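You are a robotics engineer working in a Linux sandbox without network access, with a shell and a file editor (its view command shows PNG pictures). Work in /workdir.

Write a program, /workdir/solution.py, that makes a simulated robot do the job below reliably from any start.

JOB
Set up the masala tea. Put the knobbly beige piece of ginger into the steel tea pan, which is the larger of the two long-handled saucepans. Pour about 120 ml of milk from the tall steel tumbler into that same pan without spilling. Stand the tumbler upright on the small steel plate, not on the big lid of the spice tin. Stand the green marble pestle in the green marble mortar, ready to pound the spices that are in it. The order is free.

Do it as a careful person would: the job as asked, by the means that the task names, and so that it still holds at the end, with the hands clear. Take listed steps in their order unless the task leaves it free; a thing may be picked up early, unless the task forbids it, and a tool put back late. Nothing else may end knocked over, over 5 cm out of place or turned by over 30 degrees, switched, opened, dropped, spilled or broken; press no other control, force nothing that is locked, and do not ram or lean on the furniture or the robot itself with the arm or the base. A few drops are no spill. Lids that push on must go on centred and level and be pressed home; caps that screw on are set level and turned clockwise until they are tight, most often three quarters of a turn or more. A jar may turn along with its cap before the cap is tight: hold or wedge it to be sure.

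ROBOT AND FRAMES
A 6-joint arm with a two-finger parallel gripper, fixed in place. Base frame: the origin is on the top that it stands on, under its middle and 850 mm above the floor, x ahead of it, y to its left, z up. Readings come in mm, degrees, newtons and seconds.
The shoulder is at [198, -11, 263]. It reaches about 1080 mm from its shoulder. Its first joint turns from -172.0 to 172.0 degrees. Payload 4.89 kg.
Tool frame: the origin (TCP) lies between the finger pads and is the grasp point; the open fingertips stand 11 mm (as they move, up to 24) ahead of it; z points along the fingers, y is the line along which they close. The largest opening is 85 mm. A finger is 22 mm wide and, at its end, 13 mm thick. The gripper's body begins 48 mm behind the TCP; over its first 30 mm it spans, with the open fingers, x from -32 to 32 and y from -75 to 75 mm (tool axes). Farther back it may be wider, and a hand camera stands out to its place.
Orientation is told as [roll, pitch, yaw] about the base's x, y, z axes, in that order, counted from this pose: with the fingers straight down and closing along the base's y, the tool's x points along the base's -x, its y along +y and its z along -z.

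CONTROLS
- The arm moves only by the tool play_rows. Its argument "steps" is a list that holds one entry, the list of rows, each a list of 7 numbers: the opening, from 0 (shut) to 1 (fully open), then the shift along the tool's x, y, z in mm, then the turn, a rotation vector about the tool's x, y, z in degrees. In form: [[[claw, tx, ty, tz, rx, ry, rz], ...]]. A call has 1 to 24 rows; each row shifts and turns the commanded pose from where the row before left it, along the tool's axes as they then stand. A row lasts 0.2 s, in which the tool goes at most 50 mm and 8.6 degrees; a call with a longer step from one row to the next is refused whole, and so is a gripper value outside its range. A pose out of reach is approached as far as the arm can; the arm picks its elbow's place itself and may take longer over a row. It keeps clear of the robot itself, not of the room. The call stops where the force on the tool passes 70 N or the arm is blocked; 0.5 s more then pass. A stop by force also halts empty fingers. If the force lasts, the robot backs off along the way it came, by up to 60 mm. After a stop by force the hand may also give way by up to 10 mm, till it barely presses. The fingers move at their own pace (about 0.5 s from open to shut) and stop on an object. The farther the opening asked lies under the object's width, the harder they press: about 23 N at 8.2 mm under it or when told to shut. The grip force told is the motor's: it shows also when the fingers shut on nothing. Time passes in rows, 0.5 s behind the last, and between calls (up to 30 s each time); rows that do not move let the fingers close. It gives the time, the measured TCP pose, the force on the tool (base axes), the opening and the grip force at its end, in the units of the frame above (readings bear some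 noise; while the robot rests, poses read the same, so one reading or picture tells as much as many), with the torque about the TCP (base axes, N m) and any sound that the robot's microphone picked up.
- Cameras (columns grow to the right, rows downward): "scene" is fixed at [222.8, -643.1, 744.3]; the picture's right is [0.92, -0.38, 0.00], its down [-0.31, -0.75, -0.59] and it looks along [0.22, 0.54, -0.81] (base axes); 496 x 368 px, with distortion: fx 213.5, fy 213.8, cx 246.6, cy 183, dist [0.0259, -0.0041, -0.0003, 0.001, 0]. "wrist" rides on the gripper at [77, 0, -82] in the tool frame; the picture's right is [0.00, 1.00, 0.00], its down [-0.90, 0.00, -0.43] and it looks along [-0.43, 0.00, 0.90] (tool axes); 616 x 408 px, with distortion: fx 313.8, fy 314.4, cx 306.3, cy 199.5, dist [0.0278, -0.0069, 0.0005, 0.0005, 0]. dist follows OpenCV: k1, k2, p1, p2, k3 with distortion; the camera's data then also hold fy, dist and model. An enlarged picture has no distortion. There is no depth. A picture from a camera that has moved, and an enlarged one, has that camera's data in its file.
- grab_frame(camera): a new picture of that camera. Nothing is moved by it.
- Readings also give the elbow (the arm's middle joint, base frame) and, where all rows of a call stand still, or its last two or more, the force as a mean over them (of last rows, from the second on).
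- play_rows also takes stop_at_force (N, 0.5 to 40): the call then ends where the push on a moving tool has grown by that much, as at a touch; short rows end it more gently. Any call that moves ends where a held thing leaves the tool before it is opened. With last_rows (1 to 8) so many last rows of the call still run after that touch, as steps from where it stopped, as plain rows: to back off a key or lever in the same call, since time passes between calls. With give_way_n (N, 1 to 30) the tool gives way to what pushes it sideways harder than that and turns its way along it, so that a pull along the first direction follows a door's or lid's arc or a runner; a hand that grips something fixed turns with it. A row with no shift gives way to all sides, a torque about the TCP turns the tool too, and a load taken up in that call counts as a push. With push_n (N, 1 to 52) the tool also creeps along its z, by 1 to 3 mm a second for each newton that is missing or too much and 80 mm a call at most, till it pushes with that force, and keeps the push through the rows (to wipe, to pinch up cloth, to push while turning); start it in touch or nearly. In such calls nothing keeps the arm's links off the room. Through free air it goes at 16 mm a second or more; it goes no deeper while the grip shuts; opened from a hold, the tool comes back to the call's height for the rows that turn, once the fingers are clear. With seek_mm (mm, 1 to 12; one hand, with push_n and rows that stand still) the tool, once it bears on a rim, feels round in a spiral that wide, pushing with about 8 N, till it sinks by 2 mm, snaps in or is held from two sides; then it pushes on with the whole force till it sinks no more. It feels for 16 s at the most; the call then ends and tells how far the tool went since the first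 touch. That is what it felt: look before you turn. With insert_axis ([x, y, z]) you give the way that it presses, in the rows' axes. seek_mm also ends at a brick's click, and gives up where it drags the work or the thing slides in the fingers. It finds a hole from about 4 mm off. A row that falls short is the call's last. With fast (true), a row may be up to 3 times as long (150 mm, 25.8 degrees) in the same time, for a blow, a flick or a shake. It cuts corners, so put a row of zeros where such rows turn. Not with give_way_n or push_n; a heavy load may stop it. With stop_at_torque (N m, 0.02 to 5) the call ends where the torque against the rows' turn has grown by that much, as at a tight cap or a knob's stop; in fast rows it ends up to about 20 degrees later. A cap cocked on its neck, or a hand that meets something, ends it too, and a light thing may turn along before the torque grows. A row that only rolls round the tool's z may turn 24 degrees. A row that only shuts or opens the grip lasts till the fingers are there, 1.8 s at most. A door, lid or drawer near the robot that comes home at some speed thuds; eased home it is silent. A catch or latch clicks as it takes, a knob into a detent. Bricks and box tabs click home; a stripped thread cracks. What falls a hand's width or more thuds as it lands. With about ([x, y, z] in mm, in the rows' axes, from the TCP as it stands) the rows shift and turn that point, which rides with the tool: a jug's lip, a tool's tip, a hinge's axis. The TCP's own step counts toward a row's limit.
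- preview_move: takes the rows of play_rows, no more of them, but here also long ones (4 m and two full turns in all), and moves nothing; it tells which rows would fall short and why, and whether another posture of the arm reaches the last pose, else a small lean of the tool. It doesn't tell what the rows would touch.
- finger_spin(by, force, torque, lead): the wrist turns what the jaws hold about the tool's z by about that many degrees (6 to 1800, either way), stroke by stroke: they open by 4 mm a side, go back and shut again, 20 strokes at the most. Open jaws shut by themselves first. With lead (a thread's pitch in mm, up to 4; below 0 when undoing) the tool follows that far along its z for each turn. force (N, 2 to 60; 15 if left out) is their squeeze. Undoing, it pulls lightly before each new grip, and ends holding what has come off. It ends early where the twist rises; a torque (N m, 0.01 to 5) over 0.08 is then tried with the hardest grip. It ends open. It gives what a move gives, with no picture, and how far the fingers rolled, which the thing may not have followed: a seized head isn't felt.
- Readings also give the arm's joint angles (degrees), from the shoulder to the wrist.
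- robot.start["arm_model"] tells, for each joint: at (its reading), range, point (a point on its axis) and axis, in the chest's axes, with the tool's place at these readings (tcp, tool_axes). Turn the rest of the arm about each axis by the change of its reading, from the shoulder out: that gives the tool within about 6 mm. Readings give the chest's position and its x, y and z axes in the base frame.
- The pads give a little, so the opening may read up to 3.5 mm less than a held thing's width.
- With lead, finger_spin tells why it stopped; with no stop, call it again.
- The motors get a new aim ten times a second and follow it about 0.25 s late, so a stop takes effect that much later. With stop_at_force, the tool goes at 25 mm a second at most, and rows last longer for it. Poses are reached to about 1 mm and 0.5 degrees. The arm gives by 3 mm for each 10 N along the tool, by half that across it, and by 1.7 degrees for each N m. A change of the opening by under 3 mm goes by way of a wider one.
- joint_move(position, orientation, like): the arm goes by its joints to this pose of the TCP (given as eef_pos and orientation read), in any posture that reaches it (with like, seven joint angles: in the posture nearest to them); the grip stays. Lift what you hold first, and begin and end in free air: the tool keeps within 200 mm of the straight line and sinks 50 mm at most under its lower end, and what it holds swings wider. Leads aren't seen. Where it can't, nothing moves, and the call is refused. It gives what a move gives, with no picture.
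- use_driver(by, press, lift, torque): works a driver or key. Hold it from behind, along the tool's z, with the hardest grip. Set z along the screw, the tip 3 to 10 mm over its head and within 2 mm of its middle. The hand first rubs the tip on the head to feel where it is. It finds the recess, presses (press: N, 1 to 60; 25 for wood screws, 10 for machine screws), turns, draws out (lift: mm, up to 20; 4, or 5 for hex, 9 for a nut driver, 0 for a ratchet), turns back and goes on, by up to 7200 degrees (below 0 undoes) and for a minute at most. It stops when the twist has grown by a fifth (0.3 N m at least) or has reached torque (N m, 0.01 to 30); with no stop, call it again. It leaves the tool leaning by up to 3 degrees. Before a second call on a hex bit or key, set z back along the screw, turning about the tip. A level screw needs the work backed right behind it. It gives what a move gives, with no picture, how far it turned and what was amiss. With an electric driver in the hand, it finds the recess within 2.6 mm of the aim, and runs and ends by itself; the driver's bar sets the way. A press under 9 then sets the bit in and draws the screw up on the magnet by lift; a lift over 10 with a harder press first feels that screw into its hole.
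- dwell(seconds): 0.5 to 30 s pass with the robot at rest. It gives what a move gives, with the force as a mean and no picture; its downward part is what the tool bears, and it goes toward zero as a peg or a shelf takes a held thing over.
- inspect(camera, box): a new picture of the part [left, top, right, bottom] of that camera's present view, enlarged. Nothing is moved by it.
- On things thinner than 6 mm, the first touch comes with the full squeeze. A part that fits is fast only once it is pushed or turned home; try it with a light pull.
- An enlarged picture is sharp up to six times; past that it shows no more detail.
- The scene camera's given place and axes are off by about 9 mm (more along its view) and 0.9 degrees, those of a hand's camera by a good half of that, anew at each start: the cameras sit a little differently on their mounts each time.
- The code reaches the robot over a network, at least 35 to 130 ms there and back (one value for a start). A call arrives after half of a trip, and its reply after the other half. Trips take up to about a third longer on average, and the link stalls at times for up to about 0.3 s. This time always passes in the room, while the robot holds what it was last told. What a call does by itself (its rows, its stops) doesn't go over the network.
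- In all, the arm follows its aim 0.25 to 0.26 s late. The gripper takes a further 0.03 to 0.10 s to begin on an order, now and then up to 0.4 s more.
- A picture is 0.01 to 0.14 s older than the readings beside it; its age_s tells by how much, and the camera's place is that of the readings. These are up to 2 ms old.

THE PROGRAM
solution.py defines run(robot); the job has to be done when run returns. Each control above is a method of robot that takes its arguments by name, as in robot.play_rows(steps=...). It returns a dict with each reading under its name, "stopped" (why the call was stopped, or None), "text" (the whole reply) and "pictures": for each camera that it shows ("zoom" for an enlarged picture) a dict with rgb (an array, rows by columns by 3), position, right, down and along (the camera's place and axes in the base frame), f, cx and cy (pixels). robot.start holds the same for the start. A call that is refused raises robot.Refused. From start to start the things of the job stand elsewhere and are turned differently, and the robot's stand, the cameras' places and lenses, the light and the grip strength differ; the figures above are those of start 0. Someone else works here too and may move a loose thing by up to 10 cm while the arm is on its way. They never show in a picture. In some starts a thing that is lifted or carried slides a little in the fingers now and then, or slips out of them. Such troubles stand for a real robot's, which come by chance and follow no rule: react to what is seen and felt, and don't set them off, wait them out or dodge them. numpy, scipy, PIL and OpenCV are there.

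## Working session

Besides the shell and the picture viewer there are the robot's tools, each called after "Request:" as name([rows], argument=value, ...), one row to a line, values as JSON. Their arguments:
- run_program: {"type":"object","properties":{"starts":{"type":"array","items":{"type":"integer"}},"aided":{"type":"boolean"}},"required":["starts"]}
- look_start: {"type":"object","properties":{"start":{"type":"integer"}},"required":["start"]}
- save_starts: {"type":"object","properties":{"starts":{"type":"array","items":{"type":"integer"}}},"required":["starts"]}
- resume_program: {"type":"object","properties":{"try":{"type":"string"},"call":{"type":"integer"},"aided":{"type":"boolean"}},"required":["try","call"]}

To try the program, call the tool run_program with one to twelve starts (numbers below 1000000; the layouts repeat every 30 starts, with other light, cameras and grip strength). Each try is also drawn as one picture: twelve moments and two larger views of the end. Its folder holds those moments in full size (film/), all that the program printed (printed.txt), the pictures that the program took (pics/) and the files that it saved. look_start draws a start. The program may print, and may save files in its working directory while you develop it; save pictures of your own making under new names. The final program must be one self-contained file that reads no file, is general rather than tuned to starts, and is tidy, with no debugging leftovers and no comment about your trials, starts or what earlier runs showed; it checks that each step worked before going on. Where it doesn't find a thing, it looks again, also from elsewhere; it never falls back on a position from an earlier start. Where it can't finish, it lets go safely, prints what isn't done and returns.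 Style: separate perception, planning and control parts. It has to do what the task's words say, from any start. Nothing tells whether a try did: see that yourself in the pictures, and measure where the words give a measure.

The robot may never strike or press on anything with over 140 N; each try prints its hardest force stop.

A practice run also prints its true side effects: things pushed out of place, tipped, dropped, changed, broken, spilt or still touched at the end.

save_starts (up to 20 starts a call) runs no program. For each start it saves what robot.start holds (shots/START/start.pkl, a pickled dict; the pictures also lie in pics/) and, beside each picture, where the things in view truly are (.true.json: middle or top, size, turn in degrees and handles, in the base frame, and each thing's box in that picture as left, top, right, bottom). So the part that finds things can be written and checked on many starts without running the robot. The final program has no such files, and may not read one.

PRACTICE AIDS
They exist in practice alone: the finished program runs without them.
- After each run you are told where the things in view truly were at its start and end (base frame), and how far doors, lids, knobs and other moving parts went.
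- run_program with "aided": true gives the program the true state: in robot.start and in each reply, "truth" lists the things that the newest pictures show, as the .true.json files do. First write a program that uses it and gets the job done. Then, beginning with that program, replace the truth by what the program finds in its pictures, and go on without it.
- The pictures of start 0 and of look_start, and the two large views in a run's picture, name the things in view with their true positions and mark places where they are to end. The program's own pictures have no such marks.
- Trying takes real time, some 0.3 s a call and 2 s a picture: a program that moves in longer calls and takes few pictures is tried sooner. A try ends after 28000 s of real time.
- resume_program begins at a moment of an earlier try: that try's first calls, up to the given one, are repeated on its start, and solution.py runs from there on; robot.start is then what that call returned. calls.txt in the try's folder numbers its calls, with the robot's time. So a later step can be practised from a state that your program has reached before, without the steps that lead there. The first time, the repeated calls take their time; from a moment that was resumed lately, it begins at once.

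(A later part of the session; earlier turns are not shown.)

View /workdir/pics/m.png

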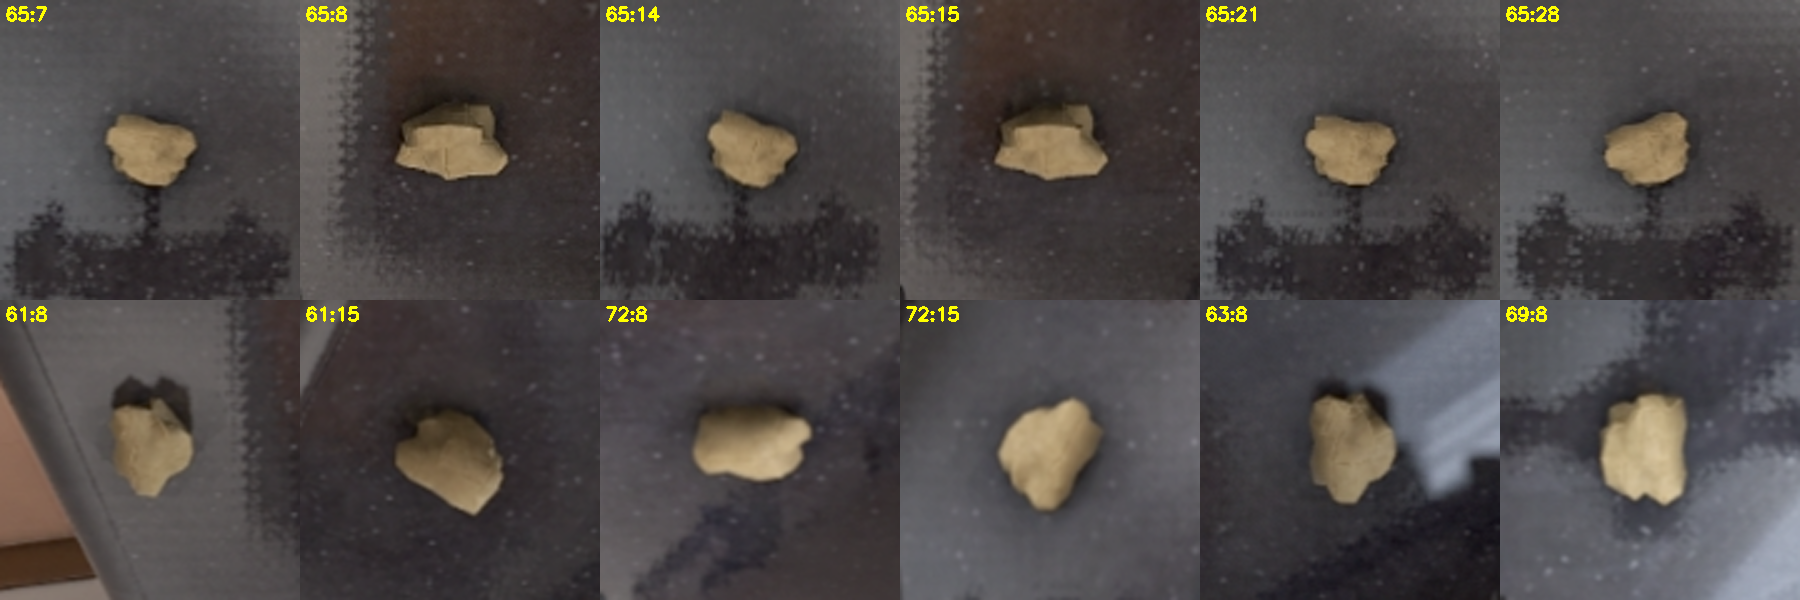

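```bash
cd /workdir && wc -l src/* dev/* && cat dev/build.sh && cat src/p0_head.py && cat src/p1_see.py
```

```text
   137 src/p0_head.py
   559 src/p1_see.py
   401 src/p2_plan.py
   107 src/p3_control.py
   415 src/p4_job.py
    34 dev/base.py
     3 dev/build.sh
    22 dev/cam.py
     8 dev/data.py
    66 dev/debug.py
    25 dev/e1.py
    11 dev/e2.py
    37 dev/e3.py
    22 dev/e4.py
    30 dev/e5.py
    13 dev/e6.py
    22 dev/e7.py
    12 dev/kin.py
    27 dev/layouts.py
    20 dev/lg.py
     8 dev/mont.py
    12 dev/t_c2.py
    22 dev/t_counter.py
    14 dev/t_dbg.py
    22 dev/t_ov.py
    62 dev/t_plan.py
    20 dev/t_rim.py
    36 dev/t_rim2.py
    39 dev/t_see.py
  2206 total
cd /workdir; cat src/p0_head.py src/p1_see.py src/p2_plan.py src/p3_control.py src/p4_job.py > solution.py
[ "$1" = final ] || cat dev/debug.py >> solution.py
python3 -c "exec(open('/workdir/solution.py').read())"
"""Set up the masala tea: ginger and milk into the pan, tumbler on the plate, pestle in the mortar.

Units are mm, degrees and newtons, in the robot's base frame (the worktop is z = 0).
A hand pose is [x, y, z, yaw, pitch], always with the fingers closing along a level line:
yaw is the compass direction of the hand camera's side, and pitch swings the fingers from
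straight down toward that side (so the camera is on top when the pitch is positive).

Parts: geometry, perception, planning, control, and the job's steps.
"""
from collections import namedtuple

import cv2
import numpy as np
from scipy import ndimage, optimize, signal
from scipy.spatial.transform import Rotation

# ======================================================================================
# Geometry: the shapes of the things, and frames
# ======================================================================================

Rim = namedtuple("Rim", "radius height")
RIMS = {                                    # in the order in which they are searched for
    "mortar": Rim(38.2, 54.0),              # its inner edge
    "pan": Rim(75.5, 209.0),                # the large saucepan, standing on its burner
    "tin": Rim(101.0, 57.5),
    "tumbler": Rim(39.7, 104.5),
    "plate": Rim(58.6, 12.5),
    "cup": Rim(31.5, 30.5),
}
WORKTOP_DEPTH = 745.0
PAN_FLOOR = 127.0
PLATE_FLOOR = 4.0
MORTAR_RADIUS, MORTAR_FLOOR = 52.0, 17.0
STOVE_HALF, STOVE_TOP = (299.0, 165.0), 85.0
STOVE_MIDDLE = (144.0, -11.0)               # from the pan's burner: along the worktop, and inward
STOVE_KNOBS = ((-17.0, -175.0), (253.0, -183.0))
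TUMBLER_FOOT, TUMBLER_WEIGHT = 30.0, 0.84
TUMBLER_INSIDE = (29.2, 37.8, 103.0)        # radius at the bottom, radius at the lip, depth
GINGER_HEIGHT = 14.0
PESTLE_HALF, PESTLE_RADIUS = 50.5, 15.4
PESTLE_PROFILE = np.array([                 # (distance from the middle toward the knob, radius)
    (-50.5, 11.0), (-48.5, 14.7), (-40.0, 15.2), (-18.0, 15.4), (10.0, 14.8), (34.0, 12.8),
    (38.0, 13.2), (41.0, 15.0), (45.0, 15.0), (48.5, 11.5), (50.5, 5.0)])

MILK_ML = 120.0
MILK_N_PER_ML = 1.03e-3 * 9.81

UP = np.array([0.0, 0.0, 1.0])
FINGERS_DOWN = np.diag([-1.0, 1.0, -1.0])
CAMERA_IN_HAND = np.array([77.0, 0.0, -82.0])
CAMERA_TILT = 25.5
MAX_OPENING = 85.0


def sind(deg):
    return np.sin(np.radians(deg))


def cosd(deg):
    return np.cos(np.radians(deg))


def wrap(deg):
    return (deg + 180.0) % 360.0 - 180.0


def unit(v):
    return v / np.linalg.norm(v, axis=-1, keepdims=True)


def heading(deg):
    """The level unit vector(s) with this compass direction."""
    return np.stack([cosd(deg), sind(deg), np.zeros_like(deg, dtype=float)], -1)


def bearing(v):
    """The compass direction of a vector."""
    return np.degrees(np.arctan2(v[..., 1], v[..., 0]))


def at_height(point, z):
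    return np.array([point[0], point[1], z], float)


def apart(a, b):
    """The level distance between two points."""
    return float(np.hypot(a[0] - b[0], a[1] - b[1]))


def angle_between(a, b):
    return float(np.degrees(np.arccos(np.clip(a @ b, -1, 1))))


def turn(rotvec):
    return Rotation.from_rotvec(rotvec, degrees=True).as_matrix()


def make_pose(point, yaw, pitch):
    return np.array([*point, yaw, pitch], float)


def pose_axes(pose):
    """The tool's x, y and z axes, as columns, of one pose or of many."""
    side, pitch = heading(pose[..., 3]), pose[..., 4, None]
    x = side * cosd(pitch) + UP * sind(pitch)
    z = side * sind(pitch) - UP * cosd(pitch)
    return np.stack([x, np.cross(z, x), z], -1)


def shifted(pose, shift):
    return pose + [*shift, 0.0, 0.0]


def backed_off(pose, distance):
    """The pose drawn back along its fingers."""
    return shifted(pose, -distance * pose_axes(pose)[:, 2])


def pose_with(point_in_hand, target, yaw, pitch):
    """The pose that brings a point which rides with the hand to the target."""
    pose = make_pose(target, yaw, pitch)
    return shifted(pose, -pose_axes(pose) @ point_in_hand)


def circle(centre, axis, radius, count):
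    """Points round a circle, and their outward directions."""
    a = unit(np.cross(axis, [1.0, 0.0, 0.0] if abs(axis[0]) < 0.8 else UP))
    angles = np.linspace(0, 360, count, endpoint=False)[:, None]
    outward = a * cosd(angles) + np.cross(axis, a) * sind(angles)
    return centre + radius * outward, outward


def fingertip(opening):
    """How far the fingertips stand ahead of the tool's origin at this opening."""
    return np.sqrt(57.15 ** 2 - (opening / 2 - 5.2) ** 2) - 32.3


# ======================================================================================
# Perception: calibrated pictures, and finding the things in them
# ======================================================================================

Piece = namedtuple("Piece", "centre axis")              # the pestle's axis runs from head to knob
Hold = namedtuple("Hold", "name foot axis")             # a held thing, in the tool frame
Fit = namedtuple("Fit", "centre axis support")


class Counter(namedtuple("Counter", "along inward front")):
    """The worktop: its two directions, and how far inward its front edge is."""

    @property
    def wall(self):
        return self.front + WORKTOP_DEPTH

    def point(self, u, v, z=0.0):
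        return u * self.along + v * self.inward + z * UP

    def holds(self, points, border=0.0):
        depth = points @ self.inward
        return (depth > self.front + border) & (depth < self.wall - border)


class View:
    """A picture with its camera's geometry.

    mount corrects the camera's given place (shift, then turn, in the hand's axes), and
    neutral is the colour that grey things have in this camera.
    """

    def __init__(self, picture, hand_axes=np.eye(3), mount=np.zeros(6), neutral=None):
        self.picture, self.hand_axes = picture, hand_axes
        self.focal = np.array([picture["f"], picture.get("fy", picture["f"])])
        self.middle = np.array([picture["cx"], picture["cy"]])
        self.dist = np.array(picture.get("dist", np.zeros(5)), float)
        self.rgb = np.asarray(picture["rgb"], np.float32) + 6
        self.size = np.array(self.rgb.shape[1::-1])
        self.light = np.log(self.rgb.mean(-1))
        self.neutral = self.dark_tint() if neutral is None else neutral
        self.remount(mount)

    def remount(self, mount):
        axes = np.array([self.picture[k] for k in ("right", "down", "along")], float)
        self.eye = self.picture["position"] + self.hand_axes @ mount[:3]
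        self.axes = axes @ turn(self.hand_axes @ mount[3:]).T
        return self

    def dark_tint(self):
        """The colour of the darker parts of the picture, which are mostly the grey worktop."""
        low, high = np.percentile(self.light, (12, 40))
        pixels = self.rgb[(self.light >= low) & (self.light <= high)]
        return np.median(pixels / pixels.mean(1, keepdims=True), axis=0)

    def colours(self):
        """The white-balanced picture, and its log ratios of red to green and green to blue."""
        rgb = cv2.GaussianBlur(self.rgb / self.neutral.astype(np.float32), (0, 0), 0.7)
        return rgb, np.log(rgb[..., 0] / rgb[..., 1]), np.log(rgb[..., 1] / rgb[..., 2])

    def project(self, points):
        local = (points - self.eye) @ self.axes.T
        depth = np.maximum(local[..., 2], 1e-3)
        x, y = np.clip(local[..., 0] / depth, -2, 2), np.clip(local[..., 1] / depth, -2, 2)
        k1, k2, p1, p2 = self.dist[:4]
        r2 = x * x + y * y
        gain = 1 + k1 * r2 + k2 * r2 * r2
        return np.stack([x * gain + 2 * p1 * x * y + p2 * (r2 + 2 * x * x),
                         y * gain + 2 * p2 * x * y + p1 * (r2 + 2 * y * y)], -1) * self.focal + self.middle

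    def inside(self, pixels, border=2):
        return ((pixels >= border) & (pixels <= self.size - 1 - border)).all(-1)

    def shows(self, point, border=20):
        return bool(self.inside(self.project(point), border))

    def rays(self, pixels):
        flat = ((np.asarray(pixels, float) - self.middle) / self.focal).reshape(-1, 1, 2)
        flat = cv2.undistortPoints(flat, np.eye(3), self.dist).reshape(-1, 2)
        return unit(np.column_stack([flat, np.ones(len(flat))]) @ self.axes)

    def on_level(self, pixels, z):
        """Where these pixels' rays meet the height z."""
        rays = self.rays(pixels)
        return self.eye + rays * (z - self.eye[2]) / np.minimum(rays[:, 2:], -1e-3)

    def sample(self, image, pixels):
        pixels = pixels.astype(np.float32)
        return cv2.remap(image.astype(np.float32), pixels[..., 0], pixels[..., 1], cv2.INTER_LINEAR,
                         borderMode=cv2.BORDER_REPLICATE)

    def outline(self, centre, radius, bottom, top):
        """The mask of the pixels that an upright cylinder covers."""
        mask = np.zeros(self.light.shape, np.uint8)
        points = np.vstack([circle(at_height(centre, z), UP, radius, 32)[0] for z in (bottom, top)])
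        points = points[(points - self.eye) @ self.axes[2] > 10]
        if len(points) > 2:
            cv2.fillConvexPoly(mask, cv2.convexHull(self.project(points).round().astype(np.int32)), 1)
        return mask > 0


def level_grid(low, high, step, z):
    x, y = np.meshgrid(np.arange(low[0], high[0], step), np.arange(low[1], high[1], step))
    return np.stack([x, y, np.full(x.shape, float(z))], -1)


def blobs(mask, least):
    """The pixels (column, row) of each connected patch of at least that size."""
    _, labels, stats, _ = cv2.connectedComponentsWithStats(mask.astype(np.uint8))
    return [np.argwhere(labels == i)[:, ::-1].astype(float)
            for i in np.flatnonzero(stats[1:, cv2.CC_STAT_AREA] >= least) + 1]


def spread(points):
    """The middle of level points, the compass direction of their long side, and both extents."""
    middle = points.mean(0)
    variances, directions = np.linalg.eigh(np.cov(points[:, :2].T))
    return middle, bearing(directions[:, 1]), np.sqrt(12 * np.maximum(variances[::-1], 0))


def marble_green(view):
    """How much greener than grey each pixel is, in light or shade; zero for other hues."""
    rgb, _, yellow = view.colours()
    return np.where((yellow > -0.06) & (yellow < 0.24), (rgb[..., 1] - rgb[..., 0]) / (rgb[..., 1] + 30), 0)


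def find_marble(view):
    """The rough place of the green marble things within the arm's reach, or None."""
    best, best_area = None, 1200.0
    for pixels in blobs(marble_green(view) > 0.085, 12):
        points = view.on_level(pixels, 35.0)
        middle, _, extent = spread(points)
        area = extent.prod()
        if 250 < np.hypot(*middle[:2]) < 1100 and middle[0] > 0 and extent[0] < 260 and area > best_area:
            best, best_area = middle, area
    return best


def find_counter(views):
    """The worktop, from its long straight front edge against the reddish floor; or None."""
    grid = level_grid((100, -1000), (1200, 900), 3, 0)
    points, normals = [], []
    for view in views:
        pixels = view.project(grid)
        floor = (view.sample(view.colours()[1], pixels) > 0.15).astype(np.float32)
        dy, dx = np.gradient(cv2.GaussianBlur(floor, (0, 0), 1.2))
        edge = view.inside(pixels, 8) & (np.hypot(dx, dy) > 0.24)
        points.append(grid[edge])
        normals.append(-heading(np.degrees(np.arctan2(dy[edge], dx[edge]))))
    points, normals = np.vstack(points), np.vstack(normals)
    on_edge = np.zeros(len(points), bool)
    for inward in heading(np.arange(0.0, 360.0, 1.0)):
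        facing, depth = normals @ inward > 0.95, points @ inward
        counts, depths = np.histogram(depth[facing], np.arange(-1000, 0, 5))
        near = facing & (np.abs(depth - depths[np.argmax(np.convolve(counts, [1, 1, 1], "same"))] - 2.5) < 12)
        if near.sum() > on_edge.sum():
            on_edge = near
    if on_edge.sum() < 200:
        return None
    middle, direction, _ = spread(points[on_edge])
    along = heading(direction) * np.sign(cosd(direction))
    inward = np.cross(UP, along) * -np.sign(middle @ np.cross(UP, along))
    return Counter(along, inward, middle @ inward)


def edge_field(view, grid):
    """Edge directions on a level grid, as complex numbers of doubled angle and up to unit size."""
    pixels = view.project(grid)
    light = cv2.GaussianBlur(view.sample(view.light, pixels), (0, 0), 0.6)
    dy, dx = np.gradient(light)
    slope = dx + 1j * dy
    seen = view.inside(pixels)
    return seen * slope ** 2 / (np.abs(slope) ** 2 + 0.035 ** 2), seen


def ring_scores(view, kind, grid, step):
    """For each grid point, how well this kind of rim fits round it."""
    radius = RIMS[kind].radius
    field, seen = edge_field(view, grid)
    span = np.arange(-int(radius / step) - 3, int(radius / step) + 4) * step
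    offset = span[None] + 1j * span[:, None]
    ring = np.exp(-0.5 * ((np.abs(offset) - radius) / 1.0) ** 2)
    ring /= ring.sum()
    share = signal.fftconvolve(seen.astype(np.float32), ring, "same")
    score = signal.fftconvolve(field, ring * np.exp(-2j * np.angle(offset)), "same").real
    score /= np.maximum(share, 0.7)
    if kind == "mortar":
        band = (np.abs(np.abs(offset) - radius - 6) < 4).astype(np.float32)
        green = view.sample(view.colours()[1], view.project(grid)) < -0.07
        green = signal.fftconvolve(green * seen, band / band.sum(), "same") / np.maximum(share, 0.7)
        score = np.minimum(1.0, green + 0.1) * (score + green) / 2
    return score


def search_rim(views, kind, grid, step, allowed):
    """The three best allowed places on the grid for this kind of rim, as far as any fit."""
    scores = np.sort([ndimage.maximum_filter(ring_scores(view, kind, grid, step), 7)
                      for view in views], axis=0)
    score = allowed * ndimage.gaussian_filter(scores[-2:].mean(0), 2.0)
    places = []
    while len(places) < 3 and score.max() > 0.33:
        places.append(grid[np.unravel_index(np.argmax(score), score.shape)])
        score[np.linalg.norm(grid - places[-1], axis=-1) < 20] = 0
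    return places


def fit_rim(view, kind, centre, axis=UP, reach=8.0, loose=False):
    """Fits a rim to the edges near its expected outline: sliding level, or in any way if loose."""
    radius, sign = RIMS[kind].radius, 1.0 if kind == "mortar" else -1.0
< truncated lines 380-438 >
...2.0):
        p = optimize.least_squares(misses, p, loss="cauchy", f_scale=scale, ftol=1e-4).x
    return p[:6]


def find_handle(views, pan):
    """The compass direction of the pan's handle: the spoke with an edge along both its sides."""
    grid = level_grid(pan[:2] - 240, pan[:2] + 240, 2.0, 212.0)
    directions = np.arange(-180.0, 180.0, 1.0)
    along, across = np.meshgrid(np.arange(90.0, 215.0, 4.0), np.arange(-14.0, 15.0, 2.0))
    spokes = (pan + along[..., None] * heading(directions)[:, None, None]
              + across[..., None] * heading(directions + 90)[:, None, None])
    cells = np.round((spokes - grid[0, 0]) / 2.0).astype(int)
    total = np.zeros(len(directions))
    for view in views:
        field = edge_field(view, grid)[0][cells[..., 1], cells[..., 0]]
        lines = -(field * np.exp(-2j * np.radians(directions))[:, None, None]).real.mean(2)
        total += np.minimum(lines[:, :5].max(1), lines[:, -5:].max(1))
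    return directions[np.argmax(ndimage.gaussian_filter1d(total, 1.5, mode="wrap"))]


def ginger_patches(view, hidden=False):
    """The pixels of each beige patch."""
    rgb, red, yellow = view.colours()
    mask = (yellow > 0.22) & (yellow - red > 0.13) & (red > 0.02) & (red < 0.22)
    mask &= (rgb[..., 1] - rgb[..., 2] > 11) & ~np.asarray(hidden)
    return blobs(cv2.morphologyEx(mask.astype(np.uint8), cv2.MORPH_CLOSE, np.ones((3, 3))), 25)


def find_ginger(view, floor, hidden=False):
    """All patches of the ginger's colour and size, taken to lie on a surface at that height."""
    found = []
    for pixels in ginger_patches(view, hidden):
        if view.inside(pixels).all():
            middle, direction, extent = spread(view.on_level(pixels, floor + GINGER_HEIGHT / 2))
            if 16 < extent[0] < 38 and 11 < extent[1] < 29:
                found.append(Piece(middle, heading(direction)))
    return found


def pestle_cover(view, rays, pestle):
    """For each ray, how far the pestle covers it, from 0 to 1."""
    eye = view.eye - pestle.centre
    along = rays @ pestle.axis
    nearest = (along * (eye @ pestle.axis) - rays @ eye) / np.maximum(1 - along ** 2, 1e-3)
    ends = np.sort([(s * PESTLE_HALF * pestle.axis - eye) @ rays.T for s in (-1, 1)], axis=0)
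    depth = np.clip(nearest, *ends)[:, None] + np.linspace(-14, 14, 9)
    s = eye @ pestle.axis + depth * along[:, None]
    out = np.sqrt(np.maximum(eye @ eye + 2 * depth * (rays @ eye)[:, None] + depth ** 2 - s ** 2, 0))
    gap = np.maximum(out - np.interp(s, *PESTLE_PROFILE.T), np.abs(s) - PESTLE_HALF).min(1)
    return 0.5 - 0.5 * np.tanh(gap / max(0.6, np.linalg.norm(eye) / view.focal[0]))


def fit_pestle(view, model, starts, hidden=False, stiffness=0.0):
    """Fits the outline of model(parameters) to the green pixels, from the best of these starts.

    Gives the pestle, and the share of its outline's area by which the picture disagrees.
    """
    guesses = [model(np.array(start, float)) for start in starts]
    region = np.zeros(view.light.shape, np.uint8)
    scale = view.focal[0] / np.linalg.norm(guesses[0].centre - view.eye)
    for guess in guesses:
        ends = view.project(guess.centre + np.outer([-1, 1], PESTLE_HALF * guess.axis)).round()
        cv2.line(region, *(tuple(int(v) for v in end) for end in ends), 1, int(56 * scale) + 1)
    stride = max(1, int(round(scale * 0.9)))
    rows, columns = np.nonzero(((region > 0) & ~np.asarray(hidden))[::stride, ::stride])
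    green = marble_green(view)[::stride, ::stride][rows, columns]
    if (green > 0.07).sum() < 30:
        return guesses[0], 1.0
    green = np.clip(green / np.percentile(green[green > 0.07], 75) * 3.0 - 1.05, 0, 1)
    rays = view.rays(np.column_stack([columns, rows]) * stride)
    costs = [((pestle_cover(view, rays, guess) - green) ** 2).sum() for guess in guesses]
    fits = []
    for index in np.argsort(costs)[:2]:
        start = np.array(starts[index], float)
        fit = optimize.least_squares(
            lambda q: np.append(pestle_cover(view, rays, model(start + q)) - green, stiffness * q),
            np.full(len(start), 0.01), max_nfev=25, ftol=1e-4)
        fits.append((2 * fit.cost, tuple(start + fit.x)))
    cost, best = min(fits)
    pestle = model(np.array(best))
    return pestle, cost / max(pestle_cover(view, rays, pestle).sum(), 1.0)


def mortar_outline(view, mortar):
    if mortar is None:
        return np.zeros(view.light.shape, bool)
    return (view.outline(mortar, MORTAR_RADIUS + 2, 22, RIMS["mortar"].height)
            | view.outline(mortar, MORTAR_RADIUS - 10, 0, 22))


def find_loose_pestle(view, mortar):
    """The pestle where it lies or stands on the worktop, and its misfit."""
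    hidden = mortar_outline(view, mortar)
    mask = (marble_green(view) > 0.08) & ~hidden
    found = [(None, 1.0)]
    for pixels in blobs(cv2.morphologyEx(mask.astype(np.uint8), cv2.MORPH_CLOSE, np.ones((3, 3))), 120):
        middle, direction, extent = spread(view.on_level(pixels, PESTLE_RADIUS))
        if extent[0] > 150 or not 12 < extent[1] < 55:
            continue
        if extent[0] > 55:
            found.append(fit_pestle(view, lambda q: Piece(at_height(q, PESTLE_RADIUS), heading(q[2])),
                                    [(*middle[:2], direction), (*middle[:2], direction + 180)], hidden))
        if found[-1][1] > 0.1:
            found.append(fit_pestle(view, lambda q: Piece(at_height(q, PESTLE_HALF), UP),
                                    [view.on_level(pixels, 60.0).mean(0)[:2]], hidden))
    return min(found, key=lambda f: f[1])


def find_pestle_in_mortar(view, mortar):
    """The pestle standing or leaning head down in the mortar, and its misfit."""
    def model(q):
        axis = turn([q[2], q[3], 0]) @ UP
        foot = MORTAR_FLOOR + 1 + 14 * np.hypot(*axis[:2])
        return Piece(at_height(mortar[:2] + q[:2], foot) + PESTLE_HALF * axis, axis)

    height = RIMS["mortar"].height
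    hidden = mortar_outline(view, mortar) & ~view.outline(mortar, RIMS["mortar"].radius - 3, height, height)
    starts = [(x, y, 0, 0) for x in (-7, 0, 7) for y in (-7, 0, 7)]
    starts += [(0, 0, *(34 * heading(direction)[:2])) for direction in np.arange(0.0, 360.0, 20.0)]
    return fit_pestle(view, model, starts, hidden, stiffness=0.3)


def find_held_pestle(view, frame, hold, mortar):
    """How the pestle sits in the hand now, allowing for a slide and a swing; and the misfit."""
    place, axes = frame

    def model(q):
        axis = turn([0, q[2], 0]) @ hold.axis
        centre = hold.foot + PESTLE_HALF * hold.axis + q[0] * axis + q[1] * np.cross(axis, [0, 1, 0])
        return Piece(place + axes @ centre, axes @ axis)

    starts = [(slide, 0, swing) for slide in (0, -10, 10) for swing in (0, -15, 15)]
    pestle, misfit = fit_pestle(view, model, starts, mortar_outline(view, mortar), stiffness=0.5)
    foot = pestle.centre - PESTLE_HALF * pestle.axis
    return Hold("pestle", axes.T @ (foot - place), axes.T @ pestle.axis), misfit


def find_held_tumbler(view, frame, hold):
    """How the tumbler sits in the hand now, from its rim; and the share of the rim that fits."""
    place, axes = frame
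    height = RIMS["tumbler"].height
    best = None
    for swing, slide in ((0, 0), (0, 7), (9, 0), (-9, 0), (9, 9), (-9, 9), (0, 15), (18, 0), (-18, 0)):
        frame_now = axes @ turn([0, swing, 0])
        fit = fit_rim(view, "tumbler", place + frame_now @ (hold.foot + (height - slide) * hold.axis),
                      frame_now @ hold.axis, reach=6.0, loose=True)
        if best is None or fit.support > best.support:
            best = fit
        if best.support > 0.8:
            break
    axis = unit(axes.T @ best.axis * [1, 0, 1])
    return Hold("tumbler", (axes.T @ (best.centre - place) - height * axis) * [1, 0, 1], axis), best.support


class Kitchen:
    """What the pictures have shown: the hand camera's calibration, and where the things are."""

    def __init__(self):
        self.mount, self.neutral = np.zeros(6), None
        self.sightings, self.stays = [], dict.fromkeys(RIMS, 0)
        self.counter = self.burner = self.handle = None
        self.things = {}

    def place(self, name):
        return self.things[name].centre if name in self.things else None

    def view(self, picture, hand_axes):
        return View(picture, hand_axes, self.mount, self.neutral)

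    def stove_point(self, u, v):
        return at_height(self.burner, 0) + self.counter.point(u, v)

    def on_stove(self, point):
        if self.burner is None:
            return False
        offset = point - self.stove_point(*STOVE_MIDDLE)
        return (abs(offset @ self.counter.along) < STOVE_HALF[0] - 5
                and abs(offset @ self.counter.inward) < STOVE_HALF[1] - 10)

    def read_counter(self, views):
        self.neutral = np.median([view.dark_tint() for view in views], axis=0)
        for view in views:
            view.neutral = self.neutral
        self.counter = find_counter(views) or self.counter

    def read_survey(self, views):
        """Finds all things anew from pictures that cover the worktop."""
        known, self.things = self.things, {}
        seen = {}
        for kind in RIMS:
            fits = self.rim_fits(views, kind, known[kind].centre) if kind in known else []
            if len(fits) < 2:
                fits = self.rim_search(views, kind, self.counter.point(650, self.counter.front + 330), 620)
            if fits:
                seen[kind] = fits
                self.things[kind] = Piece(np.median([fit.centre for _, fit in fits], axis=0), UP)
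        self.note_rims(seen)
        for view in views:
            view.remount(self.mount)
        if self.burner is None:
            self.counter = find_counter(views) or self.counter
        if "pan" in self.things:
            self.handle = heading(find_handle(views, self.place("pan")))
            self.burner = self.place("pan") if self.burner is None else self.burner
        self.search(views, "pestle")
        self.search(views, "ginger")

    def rim_fits(self, views, kind, guess, reach=12.0):
        fits = [(view, fit_rim(view, kind, guess, reach=reach)) for view in views if view.shows(guess, 8)]
        return [(view, fit) for view, fit in fits if fit.support > 0.55]

    def rim_search(self, views, kind, middle, span):
        """The fits of the best candidate within span of the middle that is none of the other things."""
        step = 2.0
        grid = level_grid(middle[:2] - span, middle[:2] + span, step, RIMS[kind].height)
        allowed = self.counter.holds(grid, -30) & (np.abs(grid[..., :2] - [20, 0]) > [140, 200]).any(-1)
        for other in set(RIMS) & set(self.things) - {kind}:
            if {kind, other} != {"tumbler", "plate"}:
                allowed &= (np.linalg.norm(grid[..., :2] - self.place(other)[:2], axis=-1)
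                            > RIMS[other].radius + 0.6 * RIMS[kind].radius)
        candidates = [self.rim_fits(views, kind, place) for place in search_rim(views, kind, grid, step, allowed)]
        return max(candidates, key=lambda fits: sum(fit.support ** 3 for _, fit in fits), default=[])

    def note_rims(self, seen):
        """Takes in new fits of rims: refines the calibration with them, then sets the places."""
        pixels = {kind: [view.project(fit.centre) for view, fit in fits] for kind, fits in seen.items()}
        if len(self.sightings) < 36:
            for kind in set(seen) & {"mortar", "pan", "tumbler", "plate"}:
                self.stays[kind] += len(seen[kind]) > 1 or apart(seen[kind][0][1].centre, self.place(kind)) > 6
                self.sightings += [(view, (kind, self.stays[kind]), fit.centre[2], pixel)
                                   for (view, fit), pixel in zip(seen[kind], pixels[kind]) if fit.support > 0.75]
            if self.sightings:
                self.mount = calibrate(self.sightings, self.mount)
        for kind, fits in seen.items():
            places = [view.remount(self.mount).on_level(pixel, fit.centre[2])[0]
                      for (view, fit), pixel in zip(fits, pixels[kind])]
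            self.things[kind] = Piece(np.median(places, axis=0), UP)

    def ginger_candidates(self, view):
        """The ginger-like pieces on the worktop or the stove, outside the vessels."""
        hidden = mortar_outline(view, self.place("mortar"))
        for kind in {"tin", "cup", "pan"} & set(self.things):
            hidden |= view.outline(self.place(kind), RIMS[kind].radius + 4,
                                   PAN_FLOOR if kind == "pan" else 0, RIMS[kind].height)
        found = [piece for floor in (0.0, STOVE_TOP) for piece in find_ginger(view, floor, hidden)
                 if self.on_stove(piece.centre) == (floor > 0)]
        return [piece for piece in found
                if self.counter.holds(piece.centre, -25) and 220 < np.hypot(*piece.centre[:2]) < 1130]

    def pestle_candidate(self, view):
        pestle, misfit = find_loose_pestle(view, self.place("mortar"))
        if misfit > 0.12 and "mortar" in self.things and view.shows(self.place("mortar"), 50):
            return min((pestle, misfit), find_pestle_in_mortar(view, self.place("mortar")), key=lambda f: f[1])
        return pestle, misfit

    def search(self, views, name):
        """Takes the best candidate in these pictures as the thing's place, if there is one."""
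        if name == "pestle":
            pestle, misfit = min(map(self.pestle_candidate, views), key=lambda f: f[1])
            if misfit < 0.25:
                self.things[name] = pestle
        elif name == "ginger":
            found = [piece for view in views for piece in self.ginger_candidates(view)]
            if found:
                self.things[name] = max(found, key=lambda a: sum(apart(a.centre, b.centre) < 12 for b in found))
        else:
            fits = self.rim_search(views, name, self.place(name), 240)
            if fits:
                self.things[name] = Piece(fits[-1][1].centre, UP)

    def confirm(self, view, name):
        """Whether the picture shows the thing where it is expected; if so, its place is refined."""
        expected = self.things[name]
        if name in RIMS:
            fits = self.rim_fits([view], name, expected.centre, 8.0)
            if fits:
                self.note_rims({name: fits})
            return bool(fits)
        if name == "ginger":
            found = self.ginger_candidates(view)
        else:
            pestle, misfit = self.pestle_candidate(view)
            found = [pestle] if misfit < 0.16 and angle_between(pestle.axis, expected.axis) < 6 else []
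        found = [piece for piece in found if np.linalg.norm(piece.centre - expected.centre) < 8]
        if found:
            self.things[name] = found[0]
        return bool(found)

    def ginger_is_in_pan(self, view):
        pan = self.place("pan")
        return any(apart(piece.centre, pan) < RIMS["pan"].radius for piece in find_ginger(view, PAN_FLOOR))
```

```bash
cd /workdir && sed -n 236,305p src/p1_see.py
```

```text
        def misses(q):
            return ((view.project(ring(q)) - edges) * normals).sum(1)[used]

        p = optimize.least_squares(lambda q: np.append(misses(q), 0 if loose else 2 * scale * q[2]),
                                   p, loss="cauchy", f_scale=max(span / 5, 0.5)).x
    support = (np.abs(misses(p)) < max(0.9, 0.5 * scale)).sum() / max(seen.sum(), 64)
    if loose:
        return Fit(centre + p[:3], turn(p[3:] @ tilts) @ axis, support)
    return Fit(centre + [p[0], p[1], 0], axis, support if abs(p[2]) < 1.5 + 0.03 * radius else 0.0)


def calibrate(sightings, mount):
    """The hand camera's mount error that makes all sightings of each rim agree on one place.

    A sighting is (view, label of the rim's stay at one place, its height, its middle's pixel).
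    """
    labels = sorted({s[1] for s in sightings})
    which = np.array([labels.index(s[1]) for s in sightings])

    def places(mount):
        return np.array([view.remount(mount).on_level(pixel, z)[0, :2]
                         for view, _, z, pixel in sightings])

    first = places(mount)
    noise = np.array([0.2 + (view.eye[2] - z) / 1200 for view, _, z, _ in sightings])[:, None]

    def misses(p):
        errors = (places(p[:6]) - p[6:].reshape(-1, 2)[which]) / noise
        return np.concatenate([errors.ravel(), p[:6] / [6, 6, 6, 0.6, 0.6, 0.6]])

    p = np.concatenate([mount] + [np.median(first[which == i], 0) for i in range(len(labels))])
    for scale in (8.0, 2.0):
        p = optimize.least_squares(misses, p, loss="cauchy", f_scale=scale, ftol=1e-4).x
    return p[:6]


def find_handle(views, pan):
    """The compass direction of the pan's handle: the spoke with an edge along both its sides."""
    grid = level_grid(pan[:2] - 240, pan[:2] + 240, 2.0, 212.0)
    directions = np.arange(-180.0, 180.0, 1.0)
    along, across = np.meshgrid(np.arange(90.0, 215.0, 4.0), np.arange(-14.0, 15.0, 2.0))
    spokes = (pan + along[..., None] * heading(directions)[:, None, None]
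              + across[..., None] * heading(directions + 90)[:, None, None])
    cells = np.round((spokes - grid[0, 0]) / 2.0).astype(int)
    total = np.zeros(len(directions))
    for view in views:
        field = edge_field(view, grid)[0][cells[..., 1], cells[..., 0]]
        lines = -(field * np.exp(-2j * np.radians(directions))[:, None, None]).real.mean(2)
        total += np.minimum(lines[:, :5].max(1), lines[:, -5:].max(1))
    return directions[np.argmax(ndimage.gaussian_filter1d(total, 1.5, mode="wrap"))]


def ginger_patches(view, hidden=False):
    """The pixels of each beige patch."""
    rgb, red, yellow = view.colours()
    mask = (yellow > 0.22) & (yellow - red > 0.13) & (red > 0.02) & (red < 0.22)
    mask &= (rgb[..., 1] - rgb[..., 2] > 11) & ~np.asarray(hidden)
    return blobs(cv2.morphologyEx(mask.astype(np.uint8), cv2.MORPH_CLOSE, np.ones((3, 3))), 25)


def find_ginger(view, floor, hidden=False):
    """All patches of the ginger's colour and size, taken to lie on a surface at that height."""
    found = []
    for pixels in ginger_patches(view, hidden):
        if view.inside(pixels).all():
            middle, direction, extent = spread(view.on_level(pixels, floor + GINGER_HEIGHT / 2))
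            if 16 < extent[0] < 38 and 11 < extent[1] < 29:
                found.append(Piece(middle, heading(direction)))
    return found
```

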